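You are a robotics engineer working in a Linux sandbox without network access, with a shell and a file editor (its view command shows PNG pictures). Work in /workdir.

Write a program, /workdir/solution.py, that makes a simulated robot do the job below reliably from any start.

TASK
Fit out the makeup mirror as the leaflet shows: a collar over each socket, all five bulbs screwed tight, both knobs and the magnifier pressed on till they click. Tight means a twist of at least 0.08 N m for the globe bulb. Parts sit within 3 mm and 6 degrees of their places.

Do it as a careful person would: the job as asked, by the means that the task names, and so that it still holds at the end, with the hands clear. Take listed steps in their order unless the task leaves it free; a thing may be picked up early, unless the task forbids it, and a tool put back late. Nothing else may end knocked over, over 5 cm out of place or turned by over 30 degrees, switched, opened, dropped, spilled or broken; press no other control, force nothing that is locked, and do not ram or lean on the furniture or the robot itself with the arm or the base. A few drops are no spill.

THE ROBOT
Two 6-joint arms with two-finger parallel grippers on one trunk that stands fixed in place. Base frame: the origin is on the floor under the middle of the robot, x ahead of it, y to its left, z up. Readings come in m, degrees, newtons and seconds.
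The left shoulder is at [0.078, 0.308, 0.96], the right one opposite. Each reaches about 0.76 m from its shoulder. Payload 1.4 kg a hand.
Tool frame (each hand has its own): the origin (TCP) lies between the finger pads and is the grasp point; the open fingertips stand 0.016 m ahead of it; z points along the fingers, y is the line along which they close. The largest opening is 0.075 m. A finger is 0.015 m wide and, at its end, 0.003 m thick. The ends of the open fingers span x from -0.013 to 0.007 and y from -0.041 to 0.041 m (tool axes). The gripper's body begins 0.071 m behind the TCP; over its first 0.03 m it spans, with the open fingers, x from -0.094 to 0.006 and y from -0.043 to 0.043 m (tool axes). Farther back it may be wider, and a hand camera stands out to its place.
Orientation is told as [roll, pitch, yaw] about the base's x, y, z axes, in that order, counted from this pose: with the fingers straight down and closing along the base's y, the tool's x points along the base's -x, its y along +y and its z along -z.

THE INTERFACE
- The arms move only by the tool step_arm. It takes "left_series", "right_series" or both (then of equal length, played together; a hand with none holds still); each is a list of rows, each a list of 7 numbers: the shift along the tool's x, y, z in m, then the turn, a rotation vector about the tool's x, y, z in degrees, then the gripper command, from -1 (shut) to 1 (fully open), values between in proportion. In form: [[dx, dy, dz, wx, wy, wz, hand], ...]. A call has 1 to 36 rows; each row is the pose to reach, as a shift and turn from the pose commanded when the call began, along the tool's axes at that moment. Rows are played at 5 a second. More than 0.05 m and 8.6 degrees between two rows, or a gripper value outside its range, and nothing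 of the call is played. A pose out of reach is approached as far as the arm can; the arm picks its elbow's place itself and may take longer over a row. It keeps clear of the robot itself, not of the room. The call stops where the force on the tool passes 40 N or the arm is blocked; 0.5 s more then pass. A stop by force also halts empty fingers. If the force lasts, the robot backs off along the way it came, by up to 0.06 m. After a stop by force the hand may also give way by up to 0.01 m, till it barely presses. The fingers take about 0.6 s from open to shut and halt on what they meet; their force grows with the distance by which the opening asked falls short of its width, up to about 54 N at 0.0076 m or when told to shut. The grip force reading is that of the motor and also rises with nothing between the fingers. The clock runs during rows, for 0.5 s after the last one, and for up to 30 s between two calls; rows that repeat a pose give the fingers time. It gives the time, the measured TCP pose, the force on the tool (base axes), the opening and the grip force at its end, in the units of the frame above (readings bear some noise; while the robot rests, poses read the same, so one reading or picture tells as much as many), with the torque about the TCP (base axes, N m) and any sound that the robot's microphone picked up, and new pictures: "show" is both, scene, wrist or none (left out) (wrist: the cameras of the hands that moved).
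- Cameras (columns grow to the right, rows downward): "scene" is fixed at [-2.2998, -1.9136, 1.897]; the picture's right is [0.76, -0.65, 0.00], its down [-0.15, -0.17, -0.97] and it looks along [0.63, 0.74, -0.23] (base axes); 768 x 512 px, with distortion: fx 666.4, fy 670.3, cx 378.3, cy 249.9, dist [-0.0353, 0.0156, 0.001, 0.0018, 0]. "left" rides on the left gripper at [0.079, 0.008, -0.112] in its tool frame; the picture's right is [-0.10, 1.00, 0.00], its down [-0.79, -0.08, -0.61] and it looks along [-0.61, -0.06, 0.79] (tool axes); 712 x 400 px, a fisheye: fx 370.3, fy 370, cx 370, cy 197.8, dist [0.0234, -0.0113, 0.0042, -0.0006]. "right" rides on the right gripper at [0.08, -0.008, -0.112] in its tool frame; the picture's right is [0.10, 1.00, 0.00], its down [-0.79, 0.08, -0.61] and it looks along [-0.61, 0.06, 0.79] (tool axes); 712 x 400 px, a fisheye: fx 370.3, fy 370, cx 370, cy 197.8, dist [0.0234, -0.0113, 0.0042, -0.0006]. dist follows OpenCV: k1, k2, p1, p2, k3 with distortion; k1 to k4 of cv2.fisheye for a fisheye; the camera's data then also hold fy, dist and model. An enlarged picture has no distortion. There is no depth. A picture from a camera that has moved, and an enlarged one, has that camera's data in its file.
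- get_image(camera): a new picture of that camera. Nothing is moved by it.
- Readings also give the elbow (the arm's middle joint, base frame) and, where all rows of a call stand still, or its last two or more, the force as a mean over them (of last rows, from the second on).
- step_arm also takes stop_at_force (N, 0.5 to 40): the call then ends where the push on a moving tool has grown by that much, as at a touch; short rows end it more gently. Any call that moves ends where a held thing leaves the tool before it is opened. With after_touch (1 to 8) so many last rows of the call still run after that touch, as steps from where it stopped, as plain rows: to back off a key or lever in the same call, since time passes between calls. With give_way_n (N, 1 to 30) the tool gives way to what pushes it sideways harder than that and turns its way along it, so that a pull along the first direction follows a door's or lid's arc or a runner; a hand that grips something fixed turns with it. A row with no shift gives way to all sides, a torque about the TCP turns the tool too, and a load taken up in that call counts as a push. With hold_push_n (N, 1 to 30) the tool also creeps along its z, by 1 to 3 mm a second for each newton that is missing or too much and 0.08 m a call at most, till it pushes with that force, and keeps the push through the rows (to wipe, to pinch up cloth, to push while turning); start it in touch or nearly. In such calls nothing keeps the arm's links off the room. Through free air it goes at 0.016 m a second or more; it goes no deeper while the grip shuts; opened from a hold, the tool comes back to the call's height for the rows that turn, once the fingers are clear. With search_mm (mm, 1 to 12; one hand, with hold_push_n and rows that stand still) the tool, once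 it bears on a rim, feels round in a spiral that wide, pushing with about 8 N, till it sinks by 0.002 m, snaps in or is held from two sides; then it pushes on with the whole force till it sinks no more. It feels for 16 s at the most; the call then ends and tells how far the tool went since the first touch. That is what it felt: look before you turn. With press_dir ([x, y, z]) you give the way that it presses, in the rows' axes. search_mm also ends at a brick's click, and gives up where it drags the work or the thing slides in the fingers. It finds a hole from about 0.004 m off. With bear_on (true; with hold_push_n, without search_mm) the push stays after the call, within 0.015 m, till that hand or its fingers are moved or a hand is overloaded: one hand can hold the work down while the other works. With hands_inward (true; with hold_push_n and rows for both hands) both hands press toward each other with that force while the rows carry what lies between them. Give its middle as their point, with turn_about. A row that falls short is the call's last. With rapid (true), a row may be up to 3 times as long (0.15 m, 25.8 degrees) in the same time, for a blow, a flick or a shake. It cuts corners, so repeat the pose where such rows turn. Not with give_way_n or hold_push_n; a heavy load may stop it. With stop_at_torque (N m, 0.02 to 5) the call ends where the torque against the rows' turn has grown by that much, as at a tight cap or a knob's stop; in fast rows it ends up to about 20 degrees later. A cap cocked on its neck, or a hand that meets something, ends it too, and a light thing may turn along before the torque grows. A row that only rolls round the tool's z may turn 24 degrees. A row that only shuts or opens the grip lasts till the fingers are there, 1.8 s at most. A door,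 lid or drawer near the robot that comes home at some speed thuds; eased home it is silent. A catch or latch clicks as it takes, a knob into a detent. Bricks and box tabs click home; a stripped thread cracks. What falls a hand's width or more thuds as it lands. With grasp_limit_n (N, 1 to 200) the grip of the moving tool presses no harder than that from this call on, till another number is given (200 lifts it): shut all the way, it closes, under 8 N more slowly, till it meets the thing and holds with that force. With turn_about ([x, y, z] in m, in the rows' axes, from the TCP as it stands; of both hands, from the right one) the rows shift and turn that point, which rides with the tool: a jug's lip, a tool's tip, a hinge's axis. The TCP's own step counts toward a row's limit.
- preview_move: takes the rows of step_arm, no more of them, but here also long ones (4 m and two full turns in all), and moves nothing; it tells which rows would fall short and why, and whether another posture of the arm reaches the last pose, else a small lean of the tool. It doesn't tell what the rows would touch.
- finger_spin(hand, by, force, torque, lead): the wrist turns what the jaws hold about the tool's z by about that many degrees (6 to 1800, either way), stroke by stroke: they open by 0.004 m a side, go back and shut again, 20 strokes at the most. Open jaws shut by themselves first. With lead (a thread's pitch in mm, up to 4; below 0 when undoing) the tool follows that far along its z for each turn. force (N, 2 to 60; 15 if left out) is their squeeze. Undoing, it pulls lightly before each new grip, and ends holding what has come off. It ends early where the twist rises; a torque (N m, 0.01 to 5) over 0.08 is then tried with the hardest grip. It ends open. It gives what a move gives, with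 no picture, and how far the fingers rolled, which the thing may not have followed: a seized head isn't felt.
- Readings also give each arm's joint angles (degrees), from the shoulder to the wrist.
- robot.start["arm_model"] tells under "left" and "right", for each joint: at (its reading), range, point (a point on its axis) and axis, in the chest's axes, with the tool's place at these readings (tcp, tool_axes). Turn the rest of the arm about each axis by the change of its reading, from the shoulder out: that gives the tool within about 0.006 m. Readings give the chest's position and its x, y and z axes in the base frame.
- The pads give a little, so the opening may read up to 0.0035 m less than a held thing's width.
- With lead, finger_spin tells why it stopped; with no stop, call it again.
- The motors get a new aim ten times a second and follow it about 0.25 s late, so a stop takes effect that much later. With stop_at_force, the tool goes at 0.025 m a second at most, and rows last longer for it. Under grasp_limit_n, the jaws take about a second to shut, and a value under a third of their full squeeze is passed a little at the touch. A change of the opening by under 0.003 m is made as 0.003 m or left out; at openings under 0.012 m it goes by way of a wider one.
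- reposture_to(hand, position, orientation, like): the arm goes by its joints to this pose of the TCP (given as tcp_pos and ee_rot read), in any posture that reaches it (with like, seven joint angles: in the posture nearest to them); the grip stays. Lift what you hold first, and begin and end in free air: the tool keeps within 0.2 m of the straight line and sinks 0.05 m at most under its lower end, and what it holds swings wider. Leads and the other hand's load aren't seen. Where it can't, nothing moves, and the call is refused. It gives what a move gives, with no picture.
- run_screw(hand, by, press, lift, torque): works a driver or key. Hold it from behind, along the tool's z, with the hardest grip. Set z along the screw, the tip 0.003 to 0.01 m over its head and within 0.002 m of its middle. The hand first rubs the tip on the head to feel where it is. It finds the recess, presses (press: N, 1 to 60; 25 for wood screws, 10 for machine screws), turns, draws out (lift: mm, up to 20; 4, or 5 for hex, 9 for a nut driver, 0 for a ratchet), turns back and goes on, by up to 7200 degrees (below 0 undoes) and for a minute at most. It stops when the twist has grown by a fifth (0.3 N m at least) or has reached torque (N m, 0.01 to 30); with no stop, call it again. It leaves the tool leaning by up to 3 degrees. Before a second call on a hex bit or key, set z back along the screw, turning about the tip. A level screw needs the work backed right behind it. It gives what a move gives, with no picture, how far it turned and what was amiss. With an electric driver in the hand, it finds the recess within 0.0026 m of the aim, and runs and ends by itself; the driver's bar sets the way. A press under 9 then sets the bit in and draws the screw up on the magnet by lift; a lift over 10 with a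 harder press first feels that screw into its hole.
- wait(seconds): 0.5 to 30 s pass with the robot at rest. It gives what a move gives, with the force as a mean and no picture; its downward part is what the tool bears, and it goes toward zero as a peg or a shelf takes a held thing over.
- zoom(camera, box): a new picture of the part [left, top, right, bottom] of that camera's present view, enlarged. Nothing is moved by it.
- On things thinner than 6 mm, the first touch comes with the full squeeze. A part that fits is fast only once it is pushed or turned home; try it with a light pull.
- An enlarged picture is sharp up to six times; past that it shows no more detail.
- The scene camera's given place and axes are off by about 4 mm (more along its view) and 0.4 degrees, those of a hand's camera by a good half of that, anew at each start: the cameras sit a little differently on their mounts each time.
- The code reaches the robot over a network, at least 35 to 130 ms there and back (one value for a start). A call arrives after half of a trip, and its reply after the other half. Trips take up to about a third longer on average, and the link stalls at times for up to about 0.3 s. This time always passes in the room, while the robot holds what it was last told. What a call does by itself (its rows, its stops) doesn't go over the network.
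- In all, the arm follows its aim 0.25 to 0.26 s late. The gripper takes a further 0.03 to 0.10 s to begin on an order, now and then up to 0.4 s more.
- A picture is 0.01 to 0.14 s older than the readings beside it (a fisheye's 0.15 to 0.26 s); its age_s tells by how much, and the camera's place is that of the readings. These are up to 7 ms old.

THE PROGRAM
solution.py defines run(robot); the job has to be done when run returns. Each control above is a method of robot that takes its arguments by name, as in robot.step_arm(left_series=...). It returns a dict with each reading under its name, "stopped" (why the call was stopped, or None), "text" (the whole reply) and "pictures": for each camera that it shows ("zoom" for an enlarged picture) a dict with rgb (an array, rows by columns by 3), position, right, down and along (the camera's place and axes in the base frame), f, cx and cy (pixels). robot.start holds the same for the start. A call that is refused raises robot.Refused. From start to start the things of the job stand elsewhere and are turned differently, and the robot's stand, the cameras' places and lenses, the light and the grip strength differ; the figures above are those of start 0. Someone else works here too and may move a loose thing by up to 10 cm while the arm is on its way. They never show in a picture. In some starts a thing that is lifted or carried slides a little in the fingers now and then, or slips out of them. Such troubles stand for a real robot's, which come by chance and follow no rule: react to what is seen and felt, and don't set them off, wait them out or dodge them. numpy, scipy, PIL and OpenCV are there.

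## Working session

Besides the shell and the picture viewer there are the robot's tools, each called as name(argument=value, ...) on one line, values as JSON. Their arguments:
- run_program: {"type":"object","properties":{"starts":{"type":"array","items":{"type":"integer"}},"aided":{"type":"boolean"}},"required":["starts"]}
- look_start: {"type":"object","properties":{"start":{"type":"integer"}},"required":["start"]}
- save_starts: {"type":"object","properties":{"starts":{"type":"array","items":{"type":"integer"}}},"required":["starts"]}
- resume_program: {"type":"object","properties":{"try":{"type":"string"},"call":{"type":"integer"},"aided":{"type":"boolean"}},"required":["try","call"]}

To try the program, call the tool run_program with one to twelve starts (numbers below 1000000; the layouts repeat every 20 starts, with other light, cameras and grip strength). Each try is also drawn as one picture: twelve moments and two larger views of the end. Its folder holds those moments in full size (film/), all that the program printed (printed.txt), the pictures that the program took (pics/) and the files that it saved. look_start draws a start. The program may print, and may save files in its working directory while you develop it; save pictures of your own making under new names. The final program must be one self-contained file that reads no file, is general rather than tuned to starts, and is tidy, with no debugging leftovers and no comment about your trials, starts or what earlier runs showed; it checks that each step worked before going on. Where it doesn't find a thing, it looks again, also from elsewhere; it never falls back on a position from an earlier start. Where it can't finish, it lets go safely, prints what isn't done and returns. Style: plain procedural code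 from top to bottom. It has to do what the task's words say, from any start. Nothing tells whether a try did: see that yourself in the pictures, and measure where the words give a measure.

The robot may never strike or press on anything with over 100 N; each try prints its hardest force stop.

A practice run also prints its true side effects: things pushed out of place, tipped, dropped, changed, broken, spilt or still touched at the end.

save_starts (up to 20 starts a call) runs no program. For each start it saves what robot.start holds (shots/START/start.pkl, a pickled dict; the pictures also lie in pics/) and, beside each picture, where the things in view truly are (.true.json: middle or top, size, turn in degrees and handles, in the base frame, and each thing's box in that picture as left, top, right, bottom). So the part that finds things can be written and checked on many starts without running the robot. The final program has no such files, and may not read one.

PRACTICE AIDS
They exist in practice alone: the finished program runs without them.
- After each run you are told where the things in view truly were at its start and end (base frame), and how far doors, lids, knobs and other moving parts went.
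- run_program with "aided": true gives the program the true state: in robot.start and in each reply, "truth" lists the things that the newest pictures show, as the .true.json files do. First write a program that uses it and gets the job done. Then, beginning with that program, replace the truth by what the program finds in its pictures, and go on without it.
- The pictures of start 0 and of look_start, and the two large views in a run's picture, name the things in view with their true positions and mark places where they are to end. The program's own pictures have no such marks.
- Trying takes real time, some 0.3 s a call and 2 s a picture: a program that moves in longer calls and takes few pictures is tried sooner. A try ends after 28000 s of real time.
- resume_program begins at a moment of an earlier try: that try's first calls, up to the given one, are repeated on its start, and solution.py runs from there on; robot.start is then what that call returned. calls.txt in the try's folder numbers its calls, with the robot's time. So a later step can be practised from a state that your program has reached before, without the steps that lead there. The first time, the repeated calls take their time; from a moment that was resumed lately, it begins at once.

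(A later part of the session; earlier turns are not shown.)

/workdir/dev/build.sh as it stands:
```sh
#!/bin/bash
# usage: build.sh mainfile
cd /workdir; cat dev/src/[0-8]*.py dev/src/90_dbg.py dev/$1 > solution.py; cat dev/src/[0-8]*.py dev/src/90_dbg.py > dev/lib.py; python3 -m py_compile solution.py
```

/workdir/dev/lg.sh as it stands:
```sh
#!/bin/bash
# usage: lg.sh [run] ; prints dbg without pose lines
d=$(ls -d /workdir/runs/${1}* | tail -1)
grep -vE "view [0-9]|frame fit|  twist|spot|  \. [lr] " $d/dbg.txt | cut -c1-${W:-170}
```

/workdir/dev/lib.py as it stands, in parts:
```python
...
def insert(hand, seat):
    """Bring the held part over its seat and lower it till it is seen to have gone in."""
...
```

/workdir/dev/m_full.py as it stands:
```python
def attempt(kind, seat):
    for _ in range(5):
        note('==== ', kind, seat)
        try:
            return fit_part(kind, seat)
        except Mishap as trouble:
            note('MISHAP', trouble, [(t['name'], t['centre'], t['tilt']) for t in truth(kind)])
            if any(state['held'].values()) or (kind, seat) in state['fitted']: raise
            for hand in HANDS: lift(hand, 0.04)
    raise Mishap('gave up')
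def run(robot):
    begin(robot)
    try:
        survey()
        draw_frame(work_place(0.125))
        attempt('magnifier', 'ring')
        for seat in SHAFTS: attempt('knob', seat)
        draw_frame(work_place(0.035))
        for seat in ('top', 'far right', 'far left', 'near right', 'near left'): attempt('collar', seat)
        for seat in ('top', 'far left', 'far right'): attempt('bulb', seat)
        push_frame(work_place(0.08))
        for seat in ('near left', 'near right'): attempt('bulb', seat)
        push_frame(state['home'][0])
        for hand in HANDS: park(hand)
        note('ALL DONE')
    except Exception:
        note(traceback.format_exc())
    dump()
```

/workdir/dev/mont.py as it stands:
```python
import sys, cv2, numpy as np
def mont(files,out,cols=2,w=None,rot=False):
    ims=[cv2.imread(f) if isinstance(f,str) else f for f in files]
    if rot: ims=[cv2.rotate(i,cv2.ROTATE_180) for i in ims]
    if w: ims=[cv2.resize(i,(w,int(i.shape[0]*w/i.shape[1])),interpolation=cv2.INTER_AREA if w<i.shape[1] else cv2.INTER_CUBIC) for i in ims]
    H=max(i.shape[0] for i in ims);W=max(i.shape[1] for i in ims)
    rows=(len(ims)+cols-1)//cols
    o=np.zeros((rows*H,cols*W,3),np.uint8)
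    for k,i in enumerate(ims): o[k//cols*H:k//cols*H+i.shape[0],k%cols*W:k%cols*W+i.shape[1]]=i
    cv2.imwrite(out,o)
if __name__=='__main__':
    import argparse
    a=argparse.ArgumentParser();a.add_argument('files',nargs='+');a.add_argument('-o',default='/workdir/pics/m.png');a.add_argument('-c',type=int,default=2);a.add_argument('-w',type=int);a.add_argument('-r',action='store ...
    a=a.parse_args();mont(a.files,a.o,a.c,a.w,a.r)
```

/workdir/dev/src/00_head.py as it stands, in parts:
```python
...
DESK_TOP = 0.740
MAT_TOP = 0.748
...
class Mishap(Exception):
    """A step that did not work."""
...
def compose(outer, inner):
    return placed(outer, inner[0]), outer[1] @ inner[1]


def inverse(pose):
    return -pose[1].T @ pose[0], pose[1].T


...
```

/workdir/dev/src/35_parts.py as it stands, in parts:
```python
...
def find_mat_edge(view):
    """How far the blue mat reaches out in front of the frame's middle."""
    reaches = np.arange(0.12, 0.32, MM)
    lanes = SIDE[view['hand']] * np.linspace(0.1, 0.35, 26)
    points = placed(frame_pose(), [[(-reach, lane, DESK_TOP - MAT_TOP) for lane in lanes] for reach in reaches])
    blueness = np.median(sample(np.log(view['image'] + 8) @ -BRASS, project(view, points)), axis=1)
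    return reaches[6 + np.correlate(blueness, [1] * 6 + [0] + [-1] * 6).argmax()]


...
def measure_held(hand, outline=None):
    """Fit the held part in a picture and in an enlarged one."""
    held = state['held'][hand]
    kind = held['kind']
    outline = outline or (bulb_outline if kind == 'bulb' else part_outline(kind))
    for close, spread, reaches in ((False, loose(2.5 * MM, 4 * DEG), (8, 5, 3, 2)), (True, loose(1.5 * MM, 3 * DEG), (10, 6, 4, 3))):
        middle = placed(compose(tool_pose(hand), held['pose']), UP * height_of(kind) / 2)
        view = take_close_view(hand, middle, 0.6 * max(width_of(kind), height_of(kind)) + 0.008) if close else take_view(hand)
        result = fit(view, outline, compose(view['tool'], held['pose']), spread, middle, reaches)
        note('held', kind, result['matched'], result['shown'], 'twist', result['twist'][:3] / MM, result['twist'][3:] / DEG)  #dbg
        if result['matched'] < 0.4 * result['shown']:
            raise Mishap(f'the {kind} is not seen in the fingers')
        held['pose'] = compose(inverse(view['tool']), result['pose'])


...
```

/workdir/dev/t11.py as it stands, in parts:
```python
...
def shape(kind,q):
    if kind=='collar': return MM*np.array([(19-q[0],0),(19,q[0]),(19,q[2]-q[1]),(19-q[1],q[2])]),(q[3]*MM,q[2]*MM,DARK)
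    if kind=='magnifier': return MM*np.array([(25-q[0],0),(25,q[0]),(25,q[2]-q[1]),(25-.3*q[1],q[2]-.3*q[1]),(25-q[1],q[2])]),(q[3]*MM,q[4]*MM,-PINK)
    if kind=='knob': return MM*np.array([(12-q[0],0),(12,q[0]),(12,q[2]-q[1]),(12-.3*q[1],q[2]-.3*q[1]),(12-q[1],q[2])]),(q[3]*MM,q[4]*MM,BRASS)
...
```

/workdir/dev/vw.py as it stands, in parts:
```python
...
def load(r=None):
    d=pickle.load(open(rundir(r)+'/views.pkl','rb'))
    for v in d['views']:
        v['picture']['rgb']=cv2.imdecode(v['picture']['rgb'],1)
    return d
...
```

View /workdir/pics/m.png

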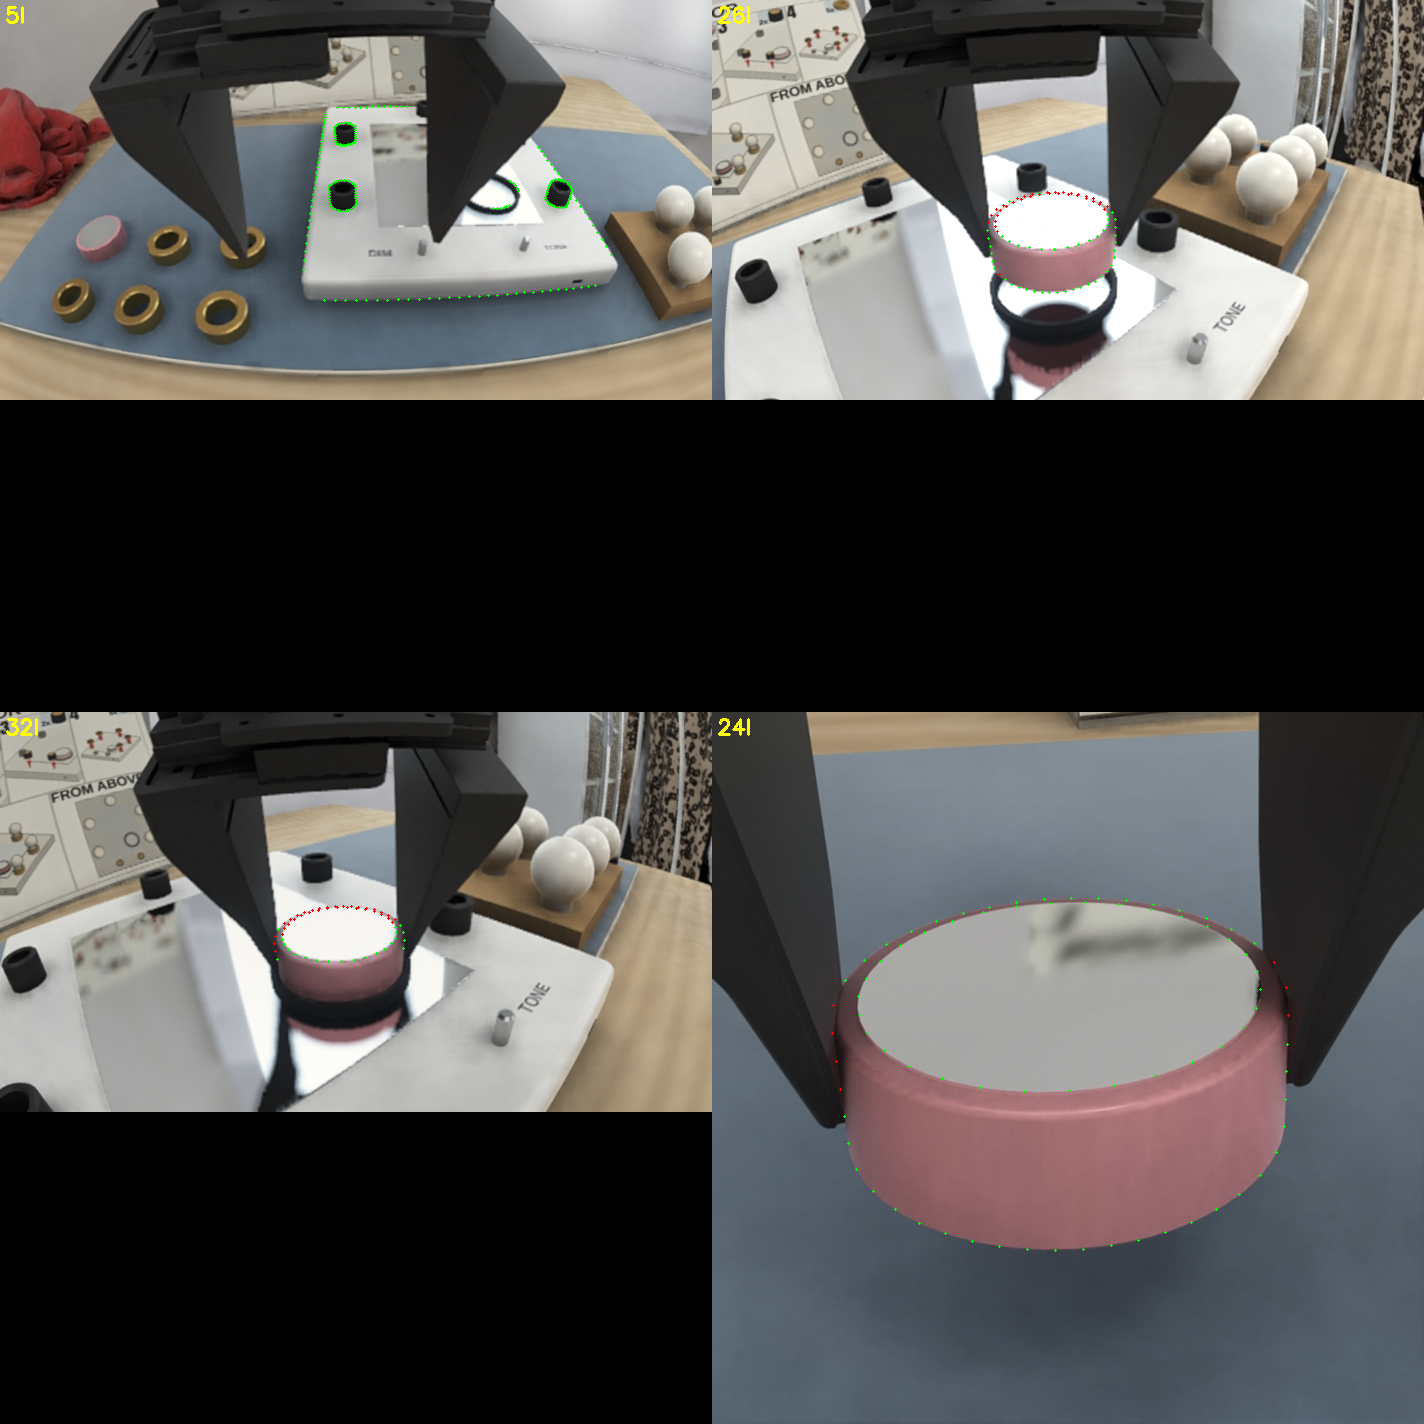

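```bash
cd /workdir; python3 - <<'EOF'
p='dev/src/35_parts.py'; s=open(p).read()
s=s.replace("""        if result['matched'] < 0.4 * result['shown']:
            raise Mishap(f'the {kind} is not seen in the fingers')
        held['pose'] = compose(inverse(view['tool']), result['pose'])
""","""        if result['matched'] > 0.4 * result['shown']:
            held['pose'] = compose(inverse(view['tool']), result['pose'])
        elif close:
            raise Mishap(f'the {kind} is not seen in the fingers')
""")
s=s.replace("(-reach, lane, DESK_TOP - MAT_TOP)","(-reach, lane, 0.0)")
open(p,'w').write(s)
p='dev/mont.py'; s=open(p).read()
s=s.replace("""    if w: ims=[cv2.resize(i,(w,int(i.shape[0]*w/i.shape[1])),interpolation=cv2.INTER_AREA if w<i.shape[1] else cv2.INTER_CUBIC) for i in ims]
""","""    if w:
        h=int(w*400/712) if any(i.shape[1]>1.3*i.shape[0] for i in ims) else w
        ims=[cv2.resize(i,None,fx=min(w/i.shape[1],h/i.shape[0]),fy=min(w/i.shape[1],h/i.shape[0]),interpolation=cv2.INTER_AREA) for i in ims]
""")
open(p,'w').write(s)
EOF
dev/build.sh m_full.py
```

```text
(no output)
```

run_program(starts=[1], aided=true)

```text
start 1: the program ran to its end; ended at 297 s after 201 calls; force stops 0; side effects: glam collar is still touched; picture: runs/020_start1/film.png
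truly, at the start (base frame, m): makeup mirror frame middle [0.64, -0.01, 0.769], turned -90.0 degrees; bulb collar middle [0.475, 0.17, 0.755], turned -90.0 degrees; bulb collar middle [0.475, 0.24, 0.755], turned -90.0 degrees; bulb collar middle [0.545, 0.24, 0.755], turned -90.0 degrees; bulb collar middle [0.475, 0.31, 0.755], turned -90.0 degrees; bulb collar middle [0.545, 0.17, 0.755], turned -90.0 degrees; globe bulb middle [0.478, -0.196, 0.784], turned -90.0 degrees; globe bulb middle [0.478, -0.26, 0.784], turned -90.0 degrees; globe bulb middle [0.478, -0.324, 0.784], turned -90.0 degrees; globe bulb middle [0.542, -0.228, 0.784], turned -90.0 degrees; globe bulb middle [0.542, -0.292, 0.784], turned -90.0 degrees; dimmer knob middle [0.475, -0.395, 0.757], turned -90.0 degrees; dimmer knob middle [0.535, -0.395, 0.757], turned -90.0 degrees; round magnifier middle [0.55, 0.32, 0.757], turned -90.0 degrees; bulb holder middle [0.51, -0.26, 0.758], turned -90.0 degrees
truly, at the end (base frame, m): makeup mirror frame middle [0.477, -0.01, 0.769], turned -88.0 degrees; bulb collar middle [0.586, 0.002, 0.807], turned -103.0 degrees; bulb collar middle [0.475, 0.24, 0.755], turned -90.0 degrees; bulb collar middle [0.545, 0.24, 0.755], turned -90.0 degrees; bulb collar middle [0.475, 0.31, 0.755], turned -90.0 degrees; bulb collar middle [0.545, 0.17, 0.755], turned -90.0 degrees; globe bulb middle [0.478, -0.196, 0.784], turned -90.0 degrees; globe bulb middle [0.478, -0.26, 0.784], turned -90.0 degrees; globe bulb middle [0.478, -0.324, 0.784], turned -90.0 degrees; globe bulb middle [0.542, -0.228, 0.784], turned -90.0 degrees; globe bulb middle [0.542, -0.292, 0.784], turned -90.0 degrees; dimmer knob middle [0.355, 0.026, 0.783], turned -36.0 degrees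; dimmer knob middle [0.358, -0.054, 0.783], turned -44.0 degrees; round magnifier middle [0.426, -0.042, 0.785], turned -127.0 degrees; blue felt board middle [0.615, -0.01, 0.744], turned -90.0 degrees; bulb holder middle [0.51, -0.26, 0.758], turned -90.0 degrees
```

```bash
cd /workdir; dev/lg.sh | grep -vE "miss|held|stroke|seated bulb|press|mount|parts" | cut -c1-150 | head -80
```

```text
  27.6 home [0.6491 -0.0162 0.7480] [np.float64(0.19900000000000007), np.float64(0.19800000000000006)] [([0.64, -0.01, 0.769], 0, -90.0)]
  65.8 frame [0.5744 -0.0197 0.7480] -0.6422 [([0.564, -0.014, 0.769], 0, -90.0)]
  65.8 ====  magnifier ring
  65.8 plan magnifier ring left [0.5621 0.3153 0.7483] lean 25 swing 0 room 23.5
  78.1 at grip 71 80 [0.2 1.4 2.0] [0.299 -0.165 -0.106]
  96.8 lowered magnifier ring [-1.0 -0.1 28.4] [-0.900 1.700 1.900]
  98.7 lowered magnifier ring [0.2 -0.4 31.0] [-0.2 0.3 3.4]
 120.5 lowered magnifier ring [0.6 0.1 29.0] [-2.000 0.500 1.200]
 133.3    !! ['stopped in row 5 (left hand): the arm was blocked (hand on something outside); the commanded pose is now the measured one']
 138.0    !! ['stopped in row 21 (left hand): the arm was blocked (hand on something outside); the commanded pose is now the measured one']
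 143.3 seated magnifier ring 58 58 0.03 0.41 z 28.54 tilt [-0.046 0.192] T ([0.512, -0.044, 0.785], 0, -129.0)
 143.3 NOT SEATED magnifier ring False {'aside': np.float64(0.0004066348110163791), 'height': np.float64(0.028538331378288873), 'tilt': np.float64(0.0
 143.3 ====  knob left shaft
 143.3 plan knob left shaft right [0.4815 -0.4000 0.7488] lean 20 swing 0 room 14.8
 157.6 at grip 64 80 [2.2 0.7 0.5] [0.2904 -0.3377 -0.1266]
 174.1 lowered knob left shaft [0.5 -0.0 28.4] [-0.700 -0.100 1.300]
 182.0    !! ['heard: snap']
 188.9 seated knob left shaft 72 80 0.23 0.33 z 25.86 tilt [0.5554 0.2724] T ([0.444, 0.026, 0.783], 0, -38.0)
 188.9 ====  knob right shaft
 188.9 plan knob right shaft right [0.5415 -0.4006 0.7486] lean 20 swing 0 room 19.5
 212.1 at grip 67 80 [-0.018 0.117 -1.177] [-0.012 0.034 -0.142]
 235.4 lowered knob right shaft [0.4 0.1 31.6] [0.500 0.900 1.400]
 242.0    !! ['heard: snap']
 248.5 seated knob right shaft 69 80 0.48 0.40 z 25.58 tilt [0.4024 0.3123] T ([0.444, -0.054, 0.783], 0, -47.0)
 272.6 frame [0.4859 -0.0158 0.7480] 1.517 [([0.477, -0.01, 0.769], 0, -88.0)]
 272.6 ====  collar top
 272.6 plan collar top left [0.4863 0.1645 0.7472] lean 37 swing 0 room 14.6
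 287.1 at grip 66 80 [2.3 -0.4 2.3] [-0.1600 -0.3331 -0.1704]
 295.1 MISHAP the collar is not seen in the fingers [('bulb collar', [0.586, 0.002, 0.807], 3), ('bulb collar', [0.475, 0.24, 0.755], 0), ('bulb colla
 295.1 Traceback (most recent call last):
  File "solution.py", line 1244, in run
    for seat in ('top', 'far right', 'far left', 'near right', 'near left'): attempt('collar', seat)
                                                                             ~~~~~~~^^^^^^^^^^^^^^^^
  File "solution.py", line 1230, in attempt
    return fit_part(kind, seat)
  File "solution.py", line 1080, in fit_part
    insert(hand, seat)
    ~~~~~~^^^^^^^^^^^^
  File "solution.py", line 1014, in insert
    ~~~~~~~~~~~~^^^^^^
    raise Mishap(f'the {kind} is not seen in the fingers')
<run_path>.Mishap: the collar is not seen in the fingers
```

```bash
cd /workdir; awk '$1>=96 && $1<=143' runs/020*/dbg.txt | grep -vE "frame fit|twist \[.*offset|view" | cut -c1-165; tail -40 runs/020*/dbg.txt | grep -E "view|held|frame fit" | cut -c1-150
```

```text
  96.8       . l [0.5147 -0.0384 0.7977] err [-1.1 0.3 2.5] rot [0.2 -21.4 -40.0] F [-0.900 1.700 1.900] T [0.000 0.080 -0.040] w 48.8 g 33
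  96.8 lowered magnifier ring [-1.0 -0.1 28.4] [-0.900 1.700 1.900]
  96.8 held magnifier 31 58 twist [1.1 -0.5 2.6] [-0.5836 -0.7618 -0.7217]
  96.8 held magnifier 49 58 twist [-0.017 0.094 0.105] [0.3629 0.5207 -0.3107]
  98.7       . l [0.5144 -0.0381 0.7975] err [-1.4 0.6 6.3] rot [0.2 -21.4 -40.0] F [-0.2 0.3 3.4] T [-0.030 0.060 -0.010] w 48.8 g 32
  98.7 lowered magnifier ring [0.2 -0.4 31.0] [-0.2 0.3 3.4]
 100.6       . l [0.5134 -0.0368 0.8033] err [-2.4 1.9 -7.9] rot [0.2 -20.5 -40.0] F [1.600 0.000 -0.500] T [0.040 0.010 0.010] w 48.8 g 32
 100.6 held magnifier 49 80 twist [0.4050 -0.3299 -0.0222] [-0.6718 -0.7796 -0.7214]
 100.6 held magnifier 66 80 twist [0.042 0.070 0.052] [0.6051 0.7434 -0.8221]
 103.7       . l [0.5131 -0.0359 0.8026] err [-0.5784 0.8388 0.5366] rot [0.7 -20.8 -40.3] F [-0.300 1.200 0.200] T [0.020 0.040 -0.010] w 48.8 g 33
 103.7 miss [1.0 -2.0 1.1] [-0.3924 0.0091 -0.0576]
 106.6       . l [0.5114 -0.0347 0.8011] err [-3.0 3.5 -1.7] rot [0.2 -20.6 -40.3] F [-3.8 1.9 0.5] T [0.040 0.000 -0.050] w 48.8 g 33
 106.6 miss [2.7 -3.4 2.7] [-0.2368 -0.4480 0.1185]
 109.7       . l [0.5150 -0.0400 0.7999] err [-2.0 1.6 -5.6] rot [0.7 -21.1 -40.3] F [-2.9 3.2 -0.9] T [0.000 -0.020 -0.010] w 48.8 g 33
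 109.7 miss [0.9 0.9 4.3] [-0.288 0.218 -0.061]
 112.8       . l [0.5181 -0.0415 0.8156] err [0.2 -0.9 5.8] rot [0.1 -22.1 -39.8] F [0.0000 -0.5000 0.2000] T [0.030 0.010 0.020] w 48.8 g 32
 112.8 miss [-1.8 2.1 -11.6] [0.8938 0.5836 -0.2495]
 115.5       . l [0.5169 -0.0397 0.8015] err [0.8 -1.2 3.3] rot [0.5 -20.8 -40.5] F [0.9000 -0.7000 0.5000] T [-0.020 0.040 -0.030] w 48.8 g 32
 115.5 miss [-0.9 0.3 2.9] [-0.278 -0.166 0.261]
 118.6       . l [0.5164 -0.0393 0.8027] err [1.172 -1.014 1.558] rot [0.3 -21.6 -40.1] F [-7.3 5.9 -0.7] T [-0.040 -0.030 -0.050] w 48.8 g 32
 118.6 miss [-1.490 0.801 0.895] [0.4654 0.4475 -0.0755]
 120.5       . l [0.5151 -0.0383 0.7959] err [-0.1 -0.0 2.7] rot [0.4 -20.9 -40.2] F [-2.000 0.500 1.200] T [0.070 0.000 0.010] w 48.8 g 32
 120.5 lowered magnifier ring [0.6 0.1 29.0] [-2.000 0.500 1.200]
 120.5 held magnifier 26 57 twist [-0.5477 -0.0683 0.0285] [0.206 -0.048 -0.297]
 120.5 held magnifier 49 57 twist [0.219 -0.083 -0.036] [0.2847 0.4415 -0.6118]
 122.3       . l [0.5151 -0.0383 0.7958] err [-0.1 -0.0 2.6] rot [0.5 -20.9 -40.2] F [-1.200 1.100 1.800] T [0.040 -0.010 -0.020] w 48.8 g 32
 123.8       . l [0.5140 -0.0379 0.7954] err [9.6 -7.6 19.6] rot [0.6 -20.5 -40.0] F [-3.6 1.4 5.0] T [-0.080 0.030 -0.080] w 48.8 g 32
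 123.8 press 4 28.3 [-3.6 1.4 5.0]
 125.4       . l [0.5132 -0.0371 0.7948] err [20.1 -15.2 38.4] rot [0.7 -20.2 -40.1] F [-1.4 1.3 10.2] T [-0.160 -0.050 -0.010] w 48.8 g 32
 125.4 press 8 27.7 [-1.4 1.3 10.2]
 127.0       . l [0.5123 -0.0367 0.7943] err [31.2 -23.7 56.7] rot [0.7 -19.8 -40.1] F [0.0 -0.6 13.5] T [-0.210 -0.050 -0.020] w 48.8 g 32
 127.0 press 12 27.0 [0.0 -0.6 13.5]
 128.5       . l [0.5112 -0.0360 0.7937] err [39.4 -29.9 69.5] rot [0.7 -19.8 -40.2] F [0.7 0.4 16.0] T [-0.170 -0.060 -0.080] w 48.8 g 33
 128.5 press 15 26.5 [0.7 0.4 16.0]
 130.1       . l [0.5104 -0.0350 0.7931] err [48.3 -36.1 81.9] rot [0.7 -19.7 -40.2] F [-0.4 0.3 19.8] T [-0.170 -0.080 -0.050] w 48.8 g 32
 130.1 press 18 25.9 [-0.4 0.3 19.8]
 131.7       . l [0.5090 -0.0344 0.7918] err [56.8 -42.9 93.0] rot [0.7 -19.2 -40.2] F [-1.2 0.3 23.3] T [-0.190 -0.100 -0.020] w 48.8 g 32
 131.7 press 21 24.4 [-1.2 0.3 23.3]
 133.3    !! ['stopped in row 5 (left hand): the arm was blocked (hand on something outside); the commanded pose is now the measured one']
 133.3       . l [0.5098 -0.0337 0.7889] err [67.9 -49.9 102.6] rot [0.5 -18.9 -39.9] F [3.8 -4.2 0.4] T [-0.020 -0.010 0.020] w 48.8 g 33
 133.3 press 24 21.4 [3.8 -4.2 0.4]
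 138.0    !! ['stopped in row 21 (left hand): the arm was blocked (hand on something outside); the commanded pose is now the measured one']
 138.0       . l [0.5104 -0.0342 0.7896] err [79.4 -58.5 116.7] rot [0.6 -19.5 -39.9] F [-0.3 -0.9 2.7] T [0.000 0.020 0.040] w 48.8 g 33
 138.0 press 27 22.3 [-0.3 -0.9 2.7]
 139.4       . l [0.5151 -0.0379 0.7961] err [0.0000 0.4000 0.3000] rot [0.7 -20.6 -40.4] F [1.700 -1.100 1.900] T [-0.070 0.010 0.050] w 48.8 g 32
 141.0       . l [0.5140 -0.0371 0.7941] err [-1.100 1.200 -1.700] rot [0.4 -20.6 -40.3] F [1.400 -0.400 0.100] T [-0.040 0.000 0.020] w 63.7 g 0
 287.1 view 84 left 
 287.1 frame fit left 0.002 104 131
 291.6 view 85 left 
 291.6 held collar 65 80 twist [0.7794 -0.4436 -0.2833] [-0.317 -0.166 1.140]
 291.6 view 86 left zoom
 291.6 held collar 57 80 twist [-0.251 0.087 0.224] [0.224 0.059 -0.010]
 295.1 view 87 left 
 295.1 frame fit left 0.002 20 93
 295.1 frame fit left 0.015 17 102
 295.1 frame fit left 0.06 47 106
 295.1 view 88 left 
 295.1 held collar 19 80 twist [0.005 -1.308 0.251] [1.3 2.9 0.1]
 295.1 view 89 left zoom
 295.1 held collar 8 80 twist [0.7356 -0.5800 -0.7065] [0.5450 0.0731 -0.1602]
    measure_held(hand)
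  File "solution.py", line 762, in measure_held
```

```bash
cd /workdir; grep -A12 "heard: snap" runs/014*/dbg.txt | head -16 | grep -vE "frame fit|  twist" | cut -c1-170; grep -E "^ *1(1[3-9]|2[0-5])\.[0-9] (\[|view)" runs/014*/dbg.txt | cut -c1-150; grep -B4 "seated magn" runs/020*/dbg.txt | grep view; grep -E "^ *(96.8|120.5|295.1) view" runs/020*/dbg.txt
```

```text
 110.5    !! ["left joints allow a turn about the tool's z of: [110.0, -120.0]", 'heard: snap']
 110.5       . l [0.5051 -0.0308 0.7938] err [58.1 -43.0 85.1] rot [0.5 -20.8 -40.3] F [-1.7 1.6 19.4] T [-0.100 -0.090 0.000] w 48.5 g 32
 110.5 force 20 foot [-55.6 -26.8 24.3]
 112.3    !! ["left joints allow a turn about the tool's z of: [110.0, -120.0]"]
 112.3       . l [0.5089 -0.0336 0.7964] err [3.8 -2.8 2.6] rot [0.4 -22.1 -40.1] F [-2.1 2.2 -2.1] T [-0.140 0.030 -0.080] w 48.5 g 32
 112.3 view 33 left 
 112.3 view 34 left 
 112.3 held magnifier 37 80 twist [-0.5729 0.6367 0.6922] [-0.248 -0.034 -0.219] sd [0.3955 0.3441 0.3105]
 112.3 view 35 left zoom
 112.3 held magnifier 52 80 twist [0.071 0.064 0.064] [0.5290 0.4939 -0.5878] sd [0.148 0.139 0.117]
 112.3 foot [-52.0 -29.7 27.6]
--
 159.3    !! ["right joints allow a turn about the tool's z of: [120.0, -120.0]", 'heard: snap']
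 159.3       . r [0.4331 0.0252 0.7944] err [38.2 35.8 55.0] rot [2.6 -19.1 37.3] F [0.9 1.2 13.7] T [-0.010 0.060 -0.010] w 22.8 g 32
 116.2 view 36 left 
 116.2 view 37 left zoom
 116.2 [([0.506, -0.04, 0.784], 0, -129.0)] [([0.558, -0.01, 0.769], 0, -90.0)]
 143.3 view 45 left 
 143.3 view 46 left zoom
  96.8 view 29 left 
  96.8 view 30 left 
  96.8 view 31 left zoom
 120.5 view 42 left 
 120.5 view 43 left 
 120.5 view 44 left zoom
 295.1 view 87 left 
 295.1 view 88 left 
 295.1 view 89 left zoom
```

```bash
cd /workdir; python3 dev/vw.py 44 46 -r 020 -c 2 -w 500 -g 0.7 -o pics/a.png; python3 dev/vw.py 35 37 -r 014 -c 2 -w 500 -g 0.7 -o pics/b.png;  python3 dev/vw.py 87 89 -r 020 -c 2 -w 600 -o pics/c.png; python3 dev/mont.py pics/a.png pics/b.png pics/c.png -c 1
```

```text
(no output)
```

View /workdir/pics/m.png

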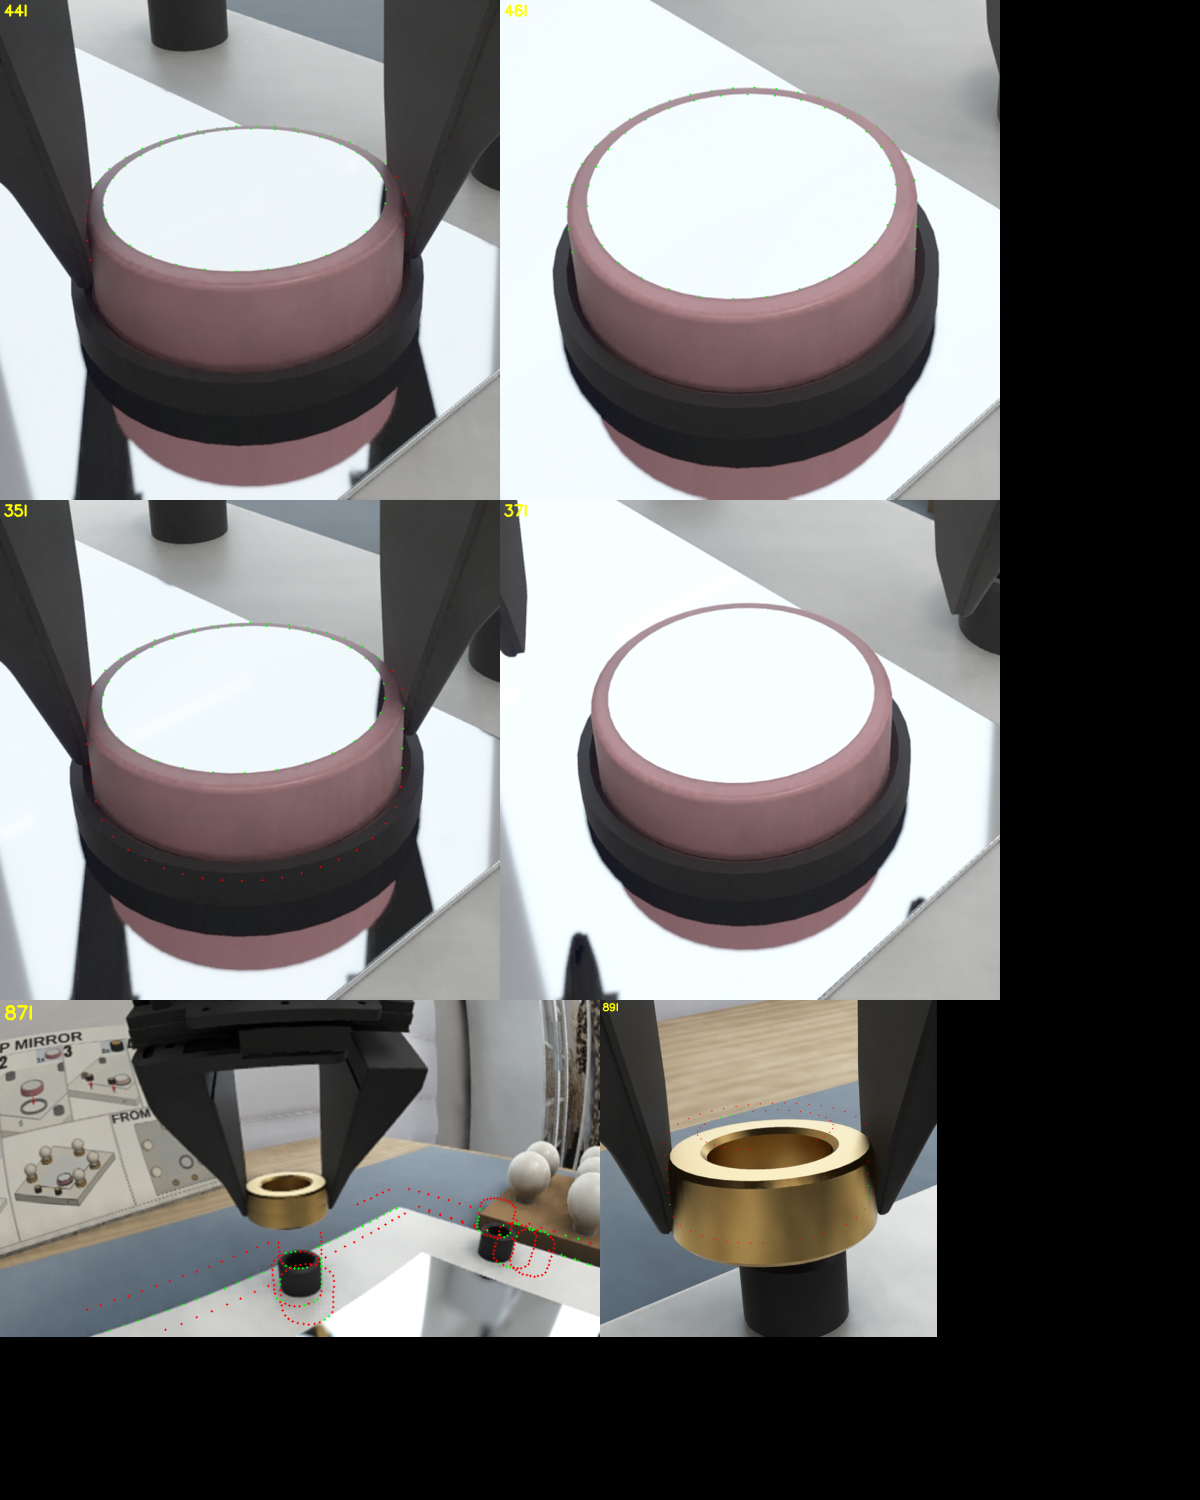

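```bash
cd /workdir; tail -8 runs/020*/calls.txt; python3 - <<'EOF'
import sys; sys.path.insert(0,'dev')
from vw import *
d=load('020')
V={v['n']:v for v in d['views']}
for n in (85,86,87,88,89):
    p=V[n]['picture']; print(n,p.get('age_s'),np.round(p['position'],4), list(p.keys()) if n==85 else '')
a,b=(cv2.rotate(V[n]['picture']['rgb'][...,::-1].copy(),cv2.ROTATE_180) for n in (87,88))
cv2.imwrite('pics/m.png',np.hstack([a[150:400,200:500],b[150:400,200:500]]))
EOF
grep -E "^ *29[15]\.[16] +\. l" runs/020*/dbg.txt | cut -c1-170
```

```text
194 289.4 s step_arm
195 291.6 s step_arm
196 291.6 s get_image
197 291.7 s zoom
198 295.1 s step_arm
199 295.2 s get_image
200 297.0 s get_image
201 297.1 s zoom
85 0.198 [0.3532 0.2236 0.8408] ['position', 'right', 'down', 'along', 'f', 'cx', 'cy', 'fy', 'dist', 'model', 'age_s', 'rgb']
86 0.211 [0.3532 0.2236 0.8408] 
87 0.218 [0.4866 0.0799 0.8695] 
88 0.204 [0.4851 0.0806 0.8672] 
89 0.204 [0.4851 0.0806 0.8672] 
 291.6       . l [0.4715 0.1728 0.7903] err [-6.2 2.8 -2.8] rot [1.6 -33.2 -21.0] F [-0.500 0.500 -1.500] T [0.000 -0.030 -0.010] w 36.3 g 26
 295.1       . l [0.5899 0.0062 0.8145] err [-1.5 4.8 -7.8] rot [2.4 -31.3 -34.1] F [4.1 -3.0 1.8] T [0.040 0.070 0.040] w 36.3 g 26
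```

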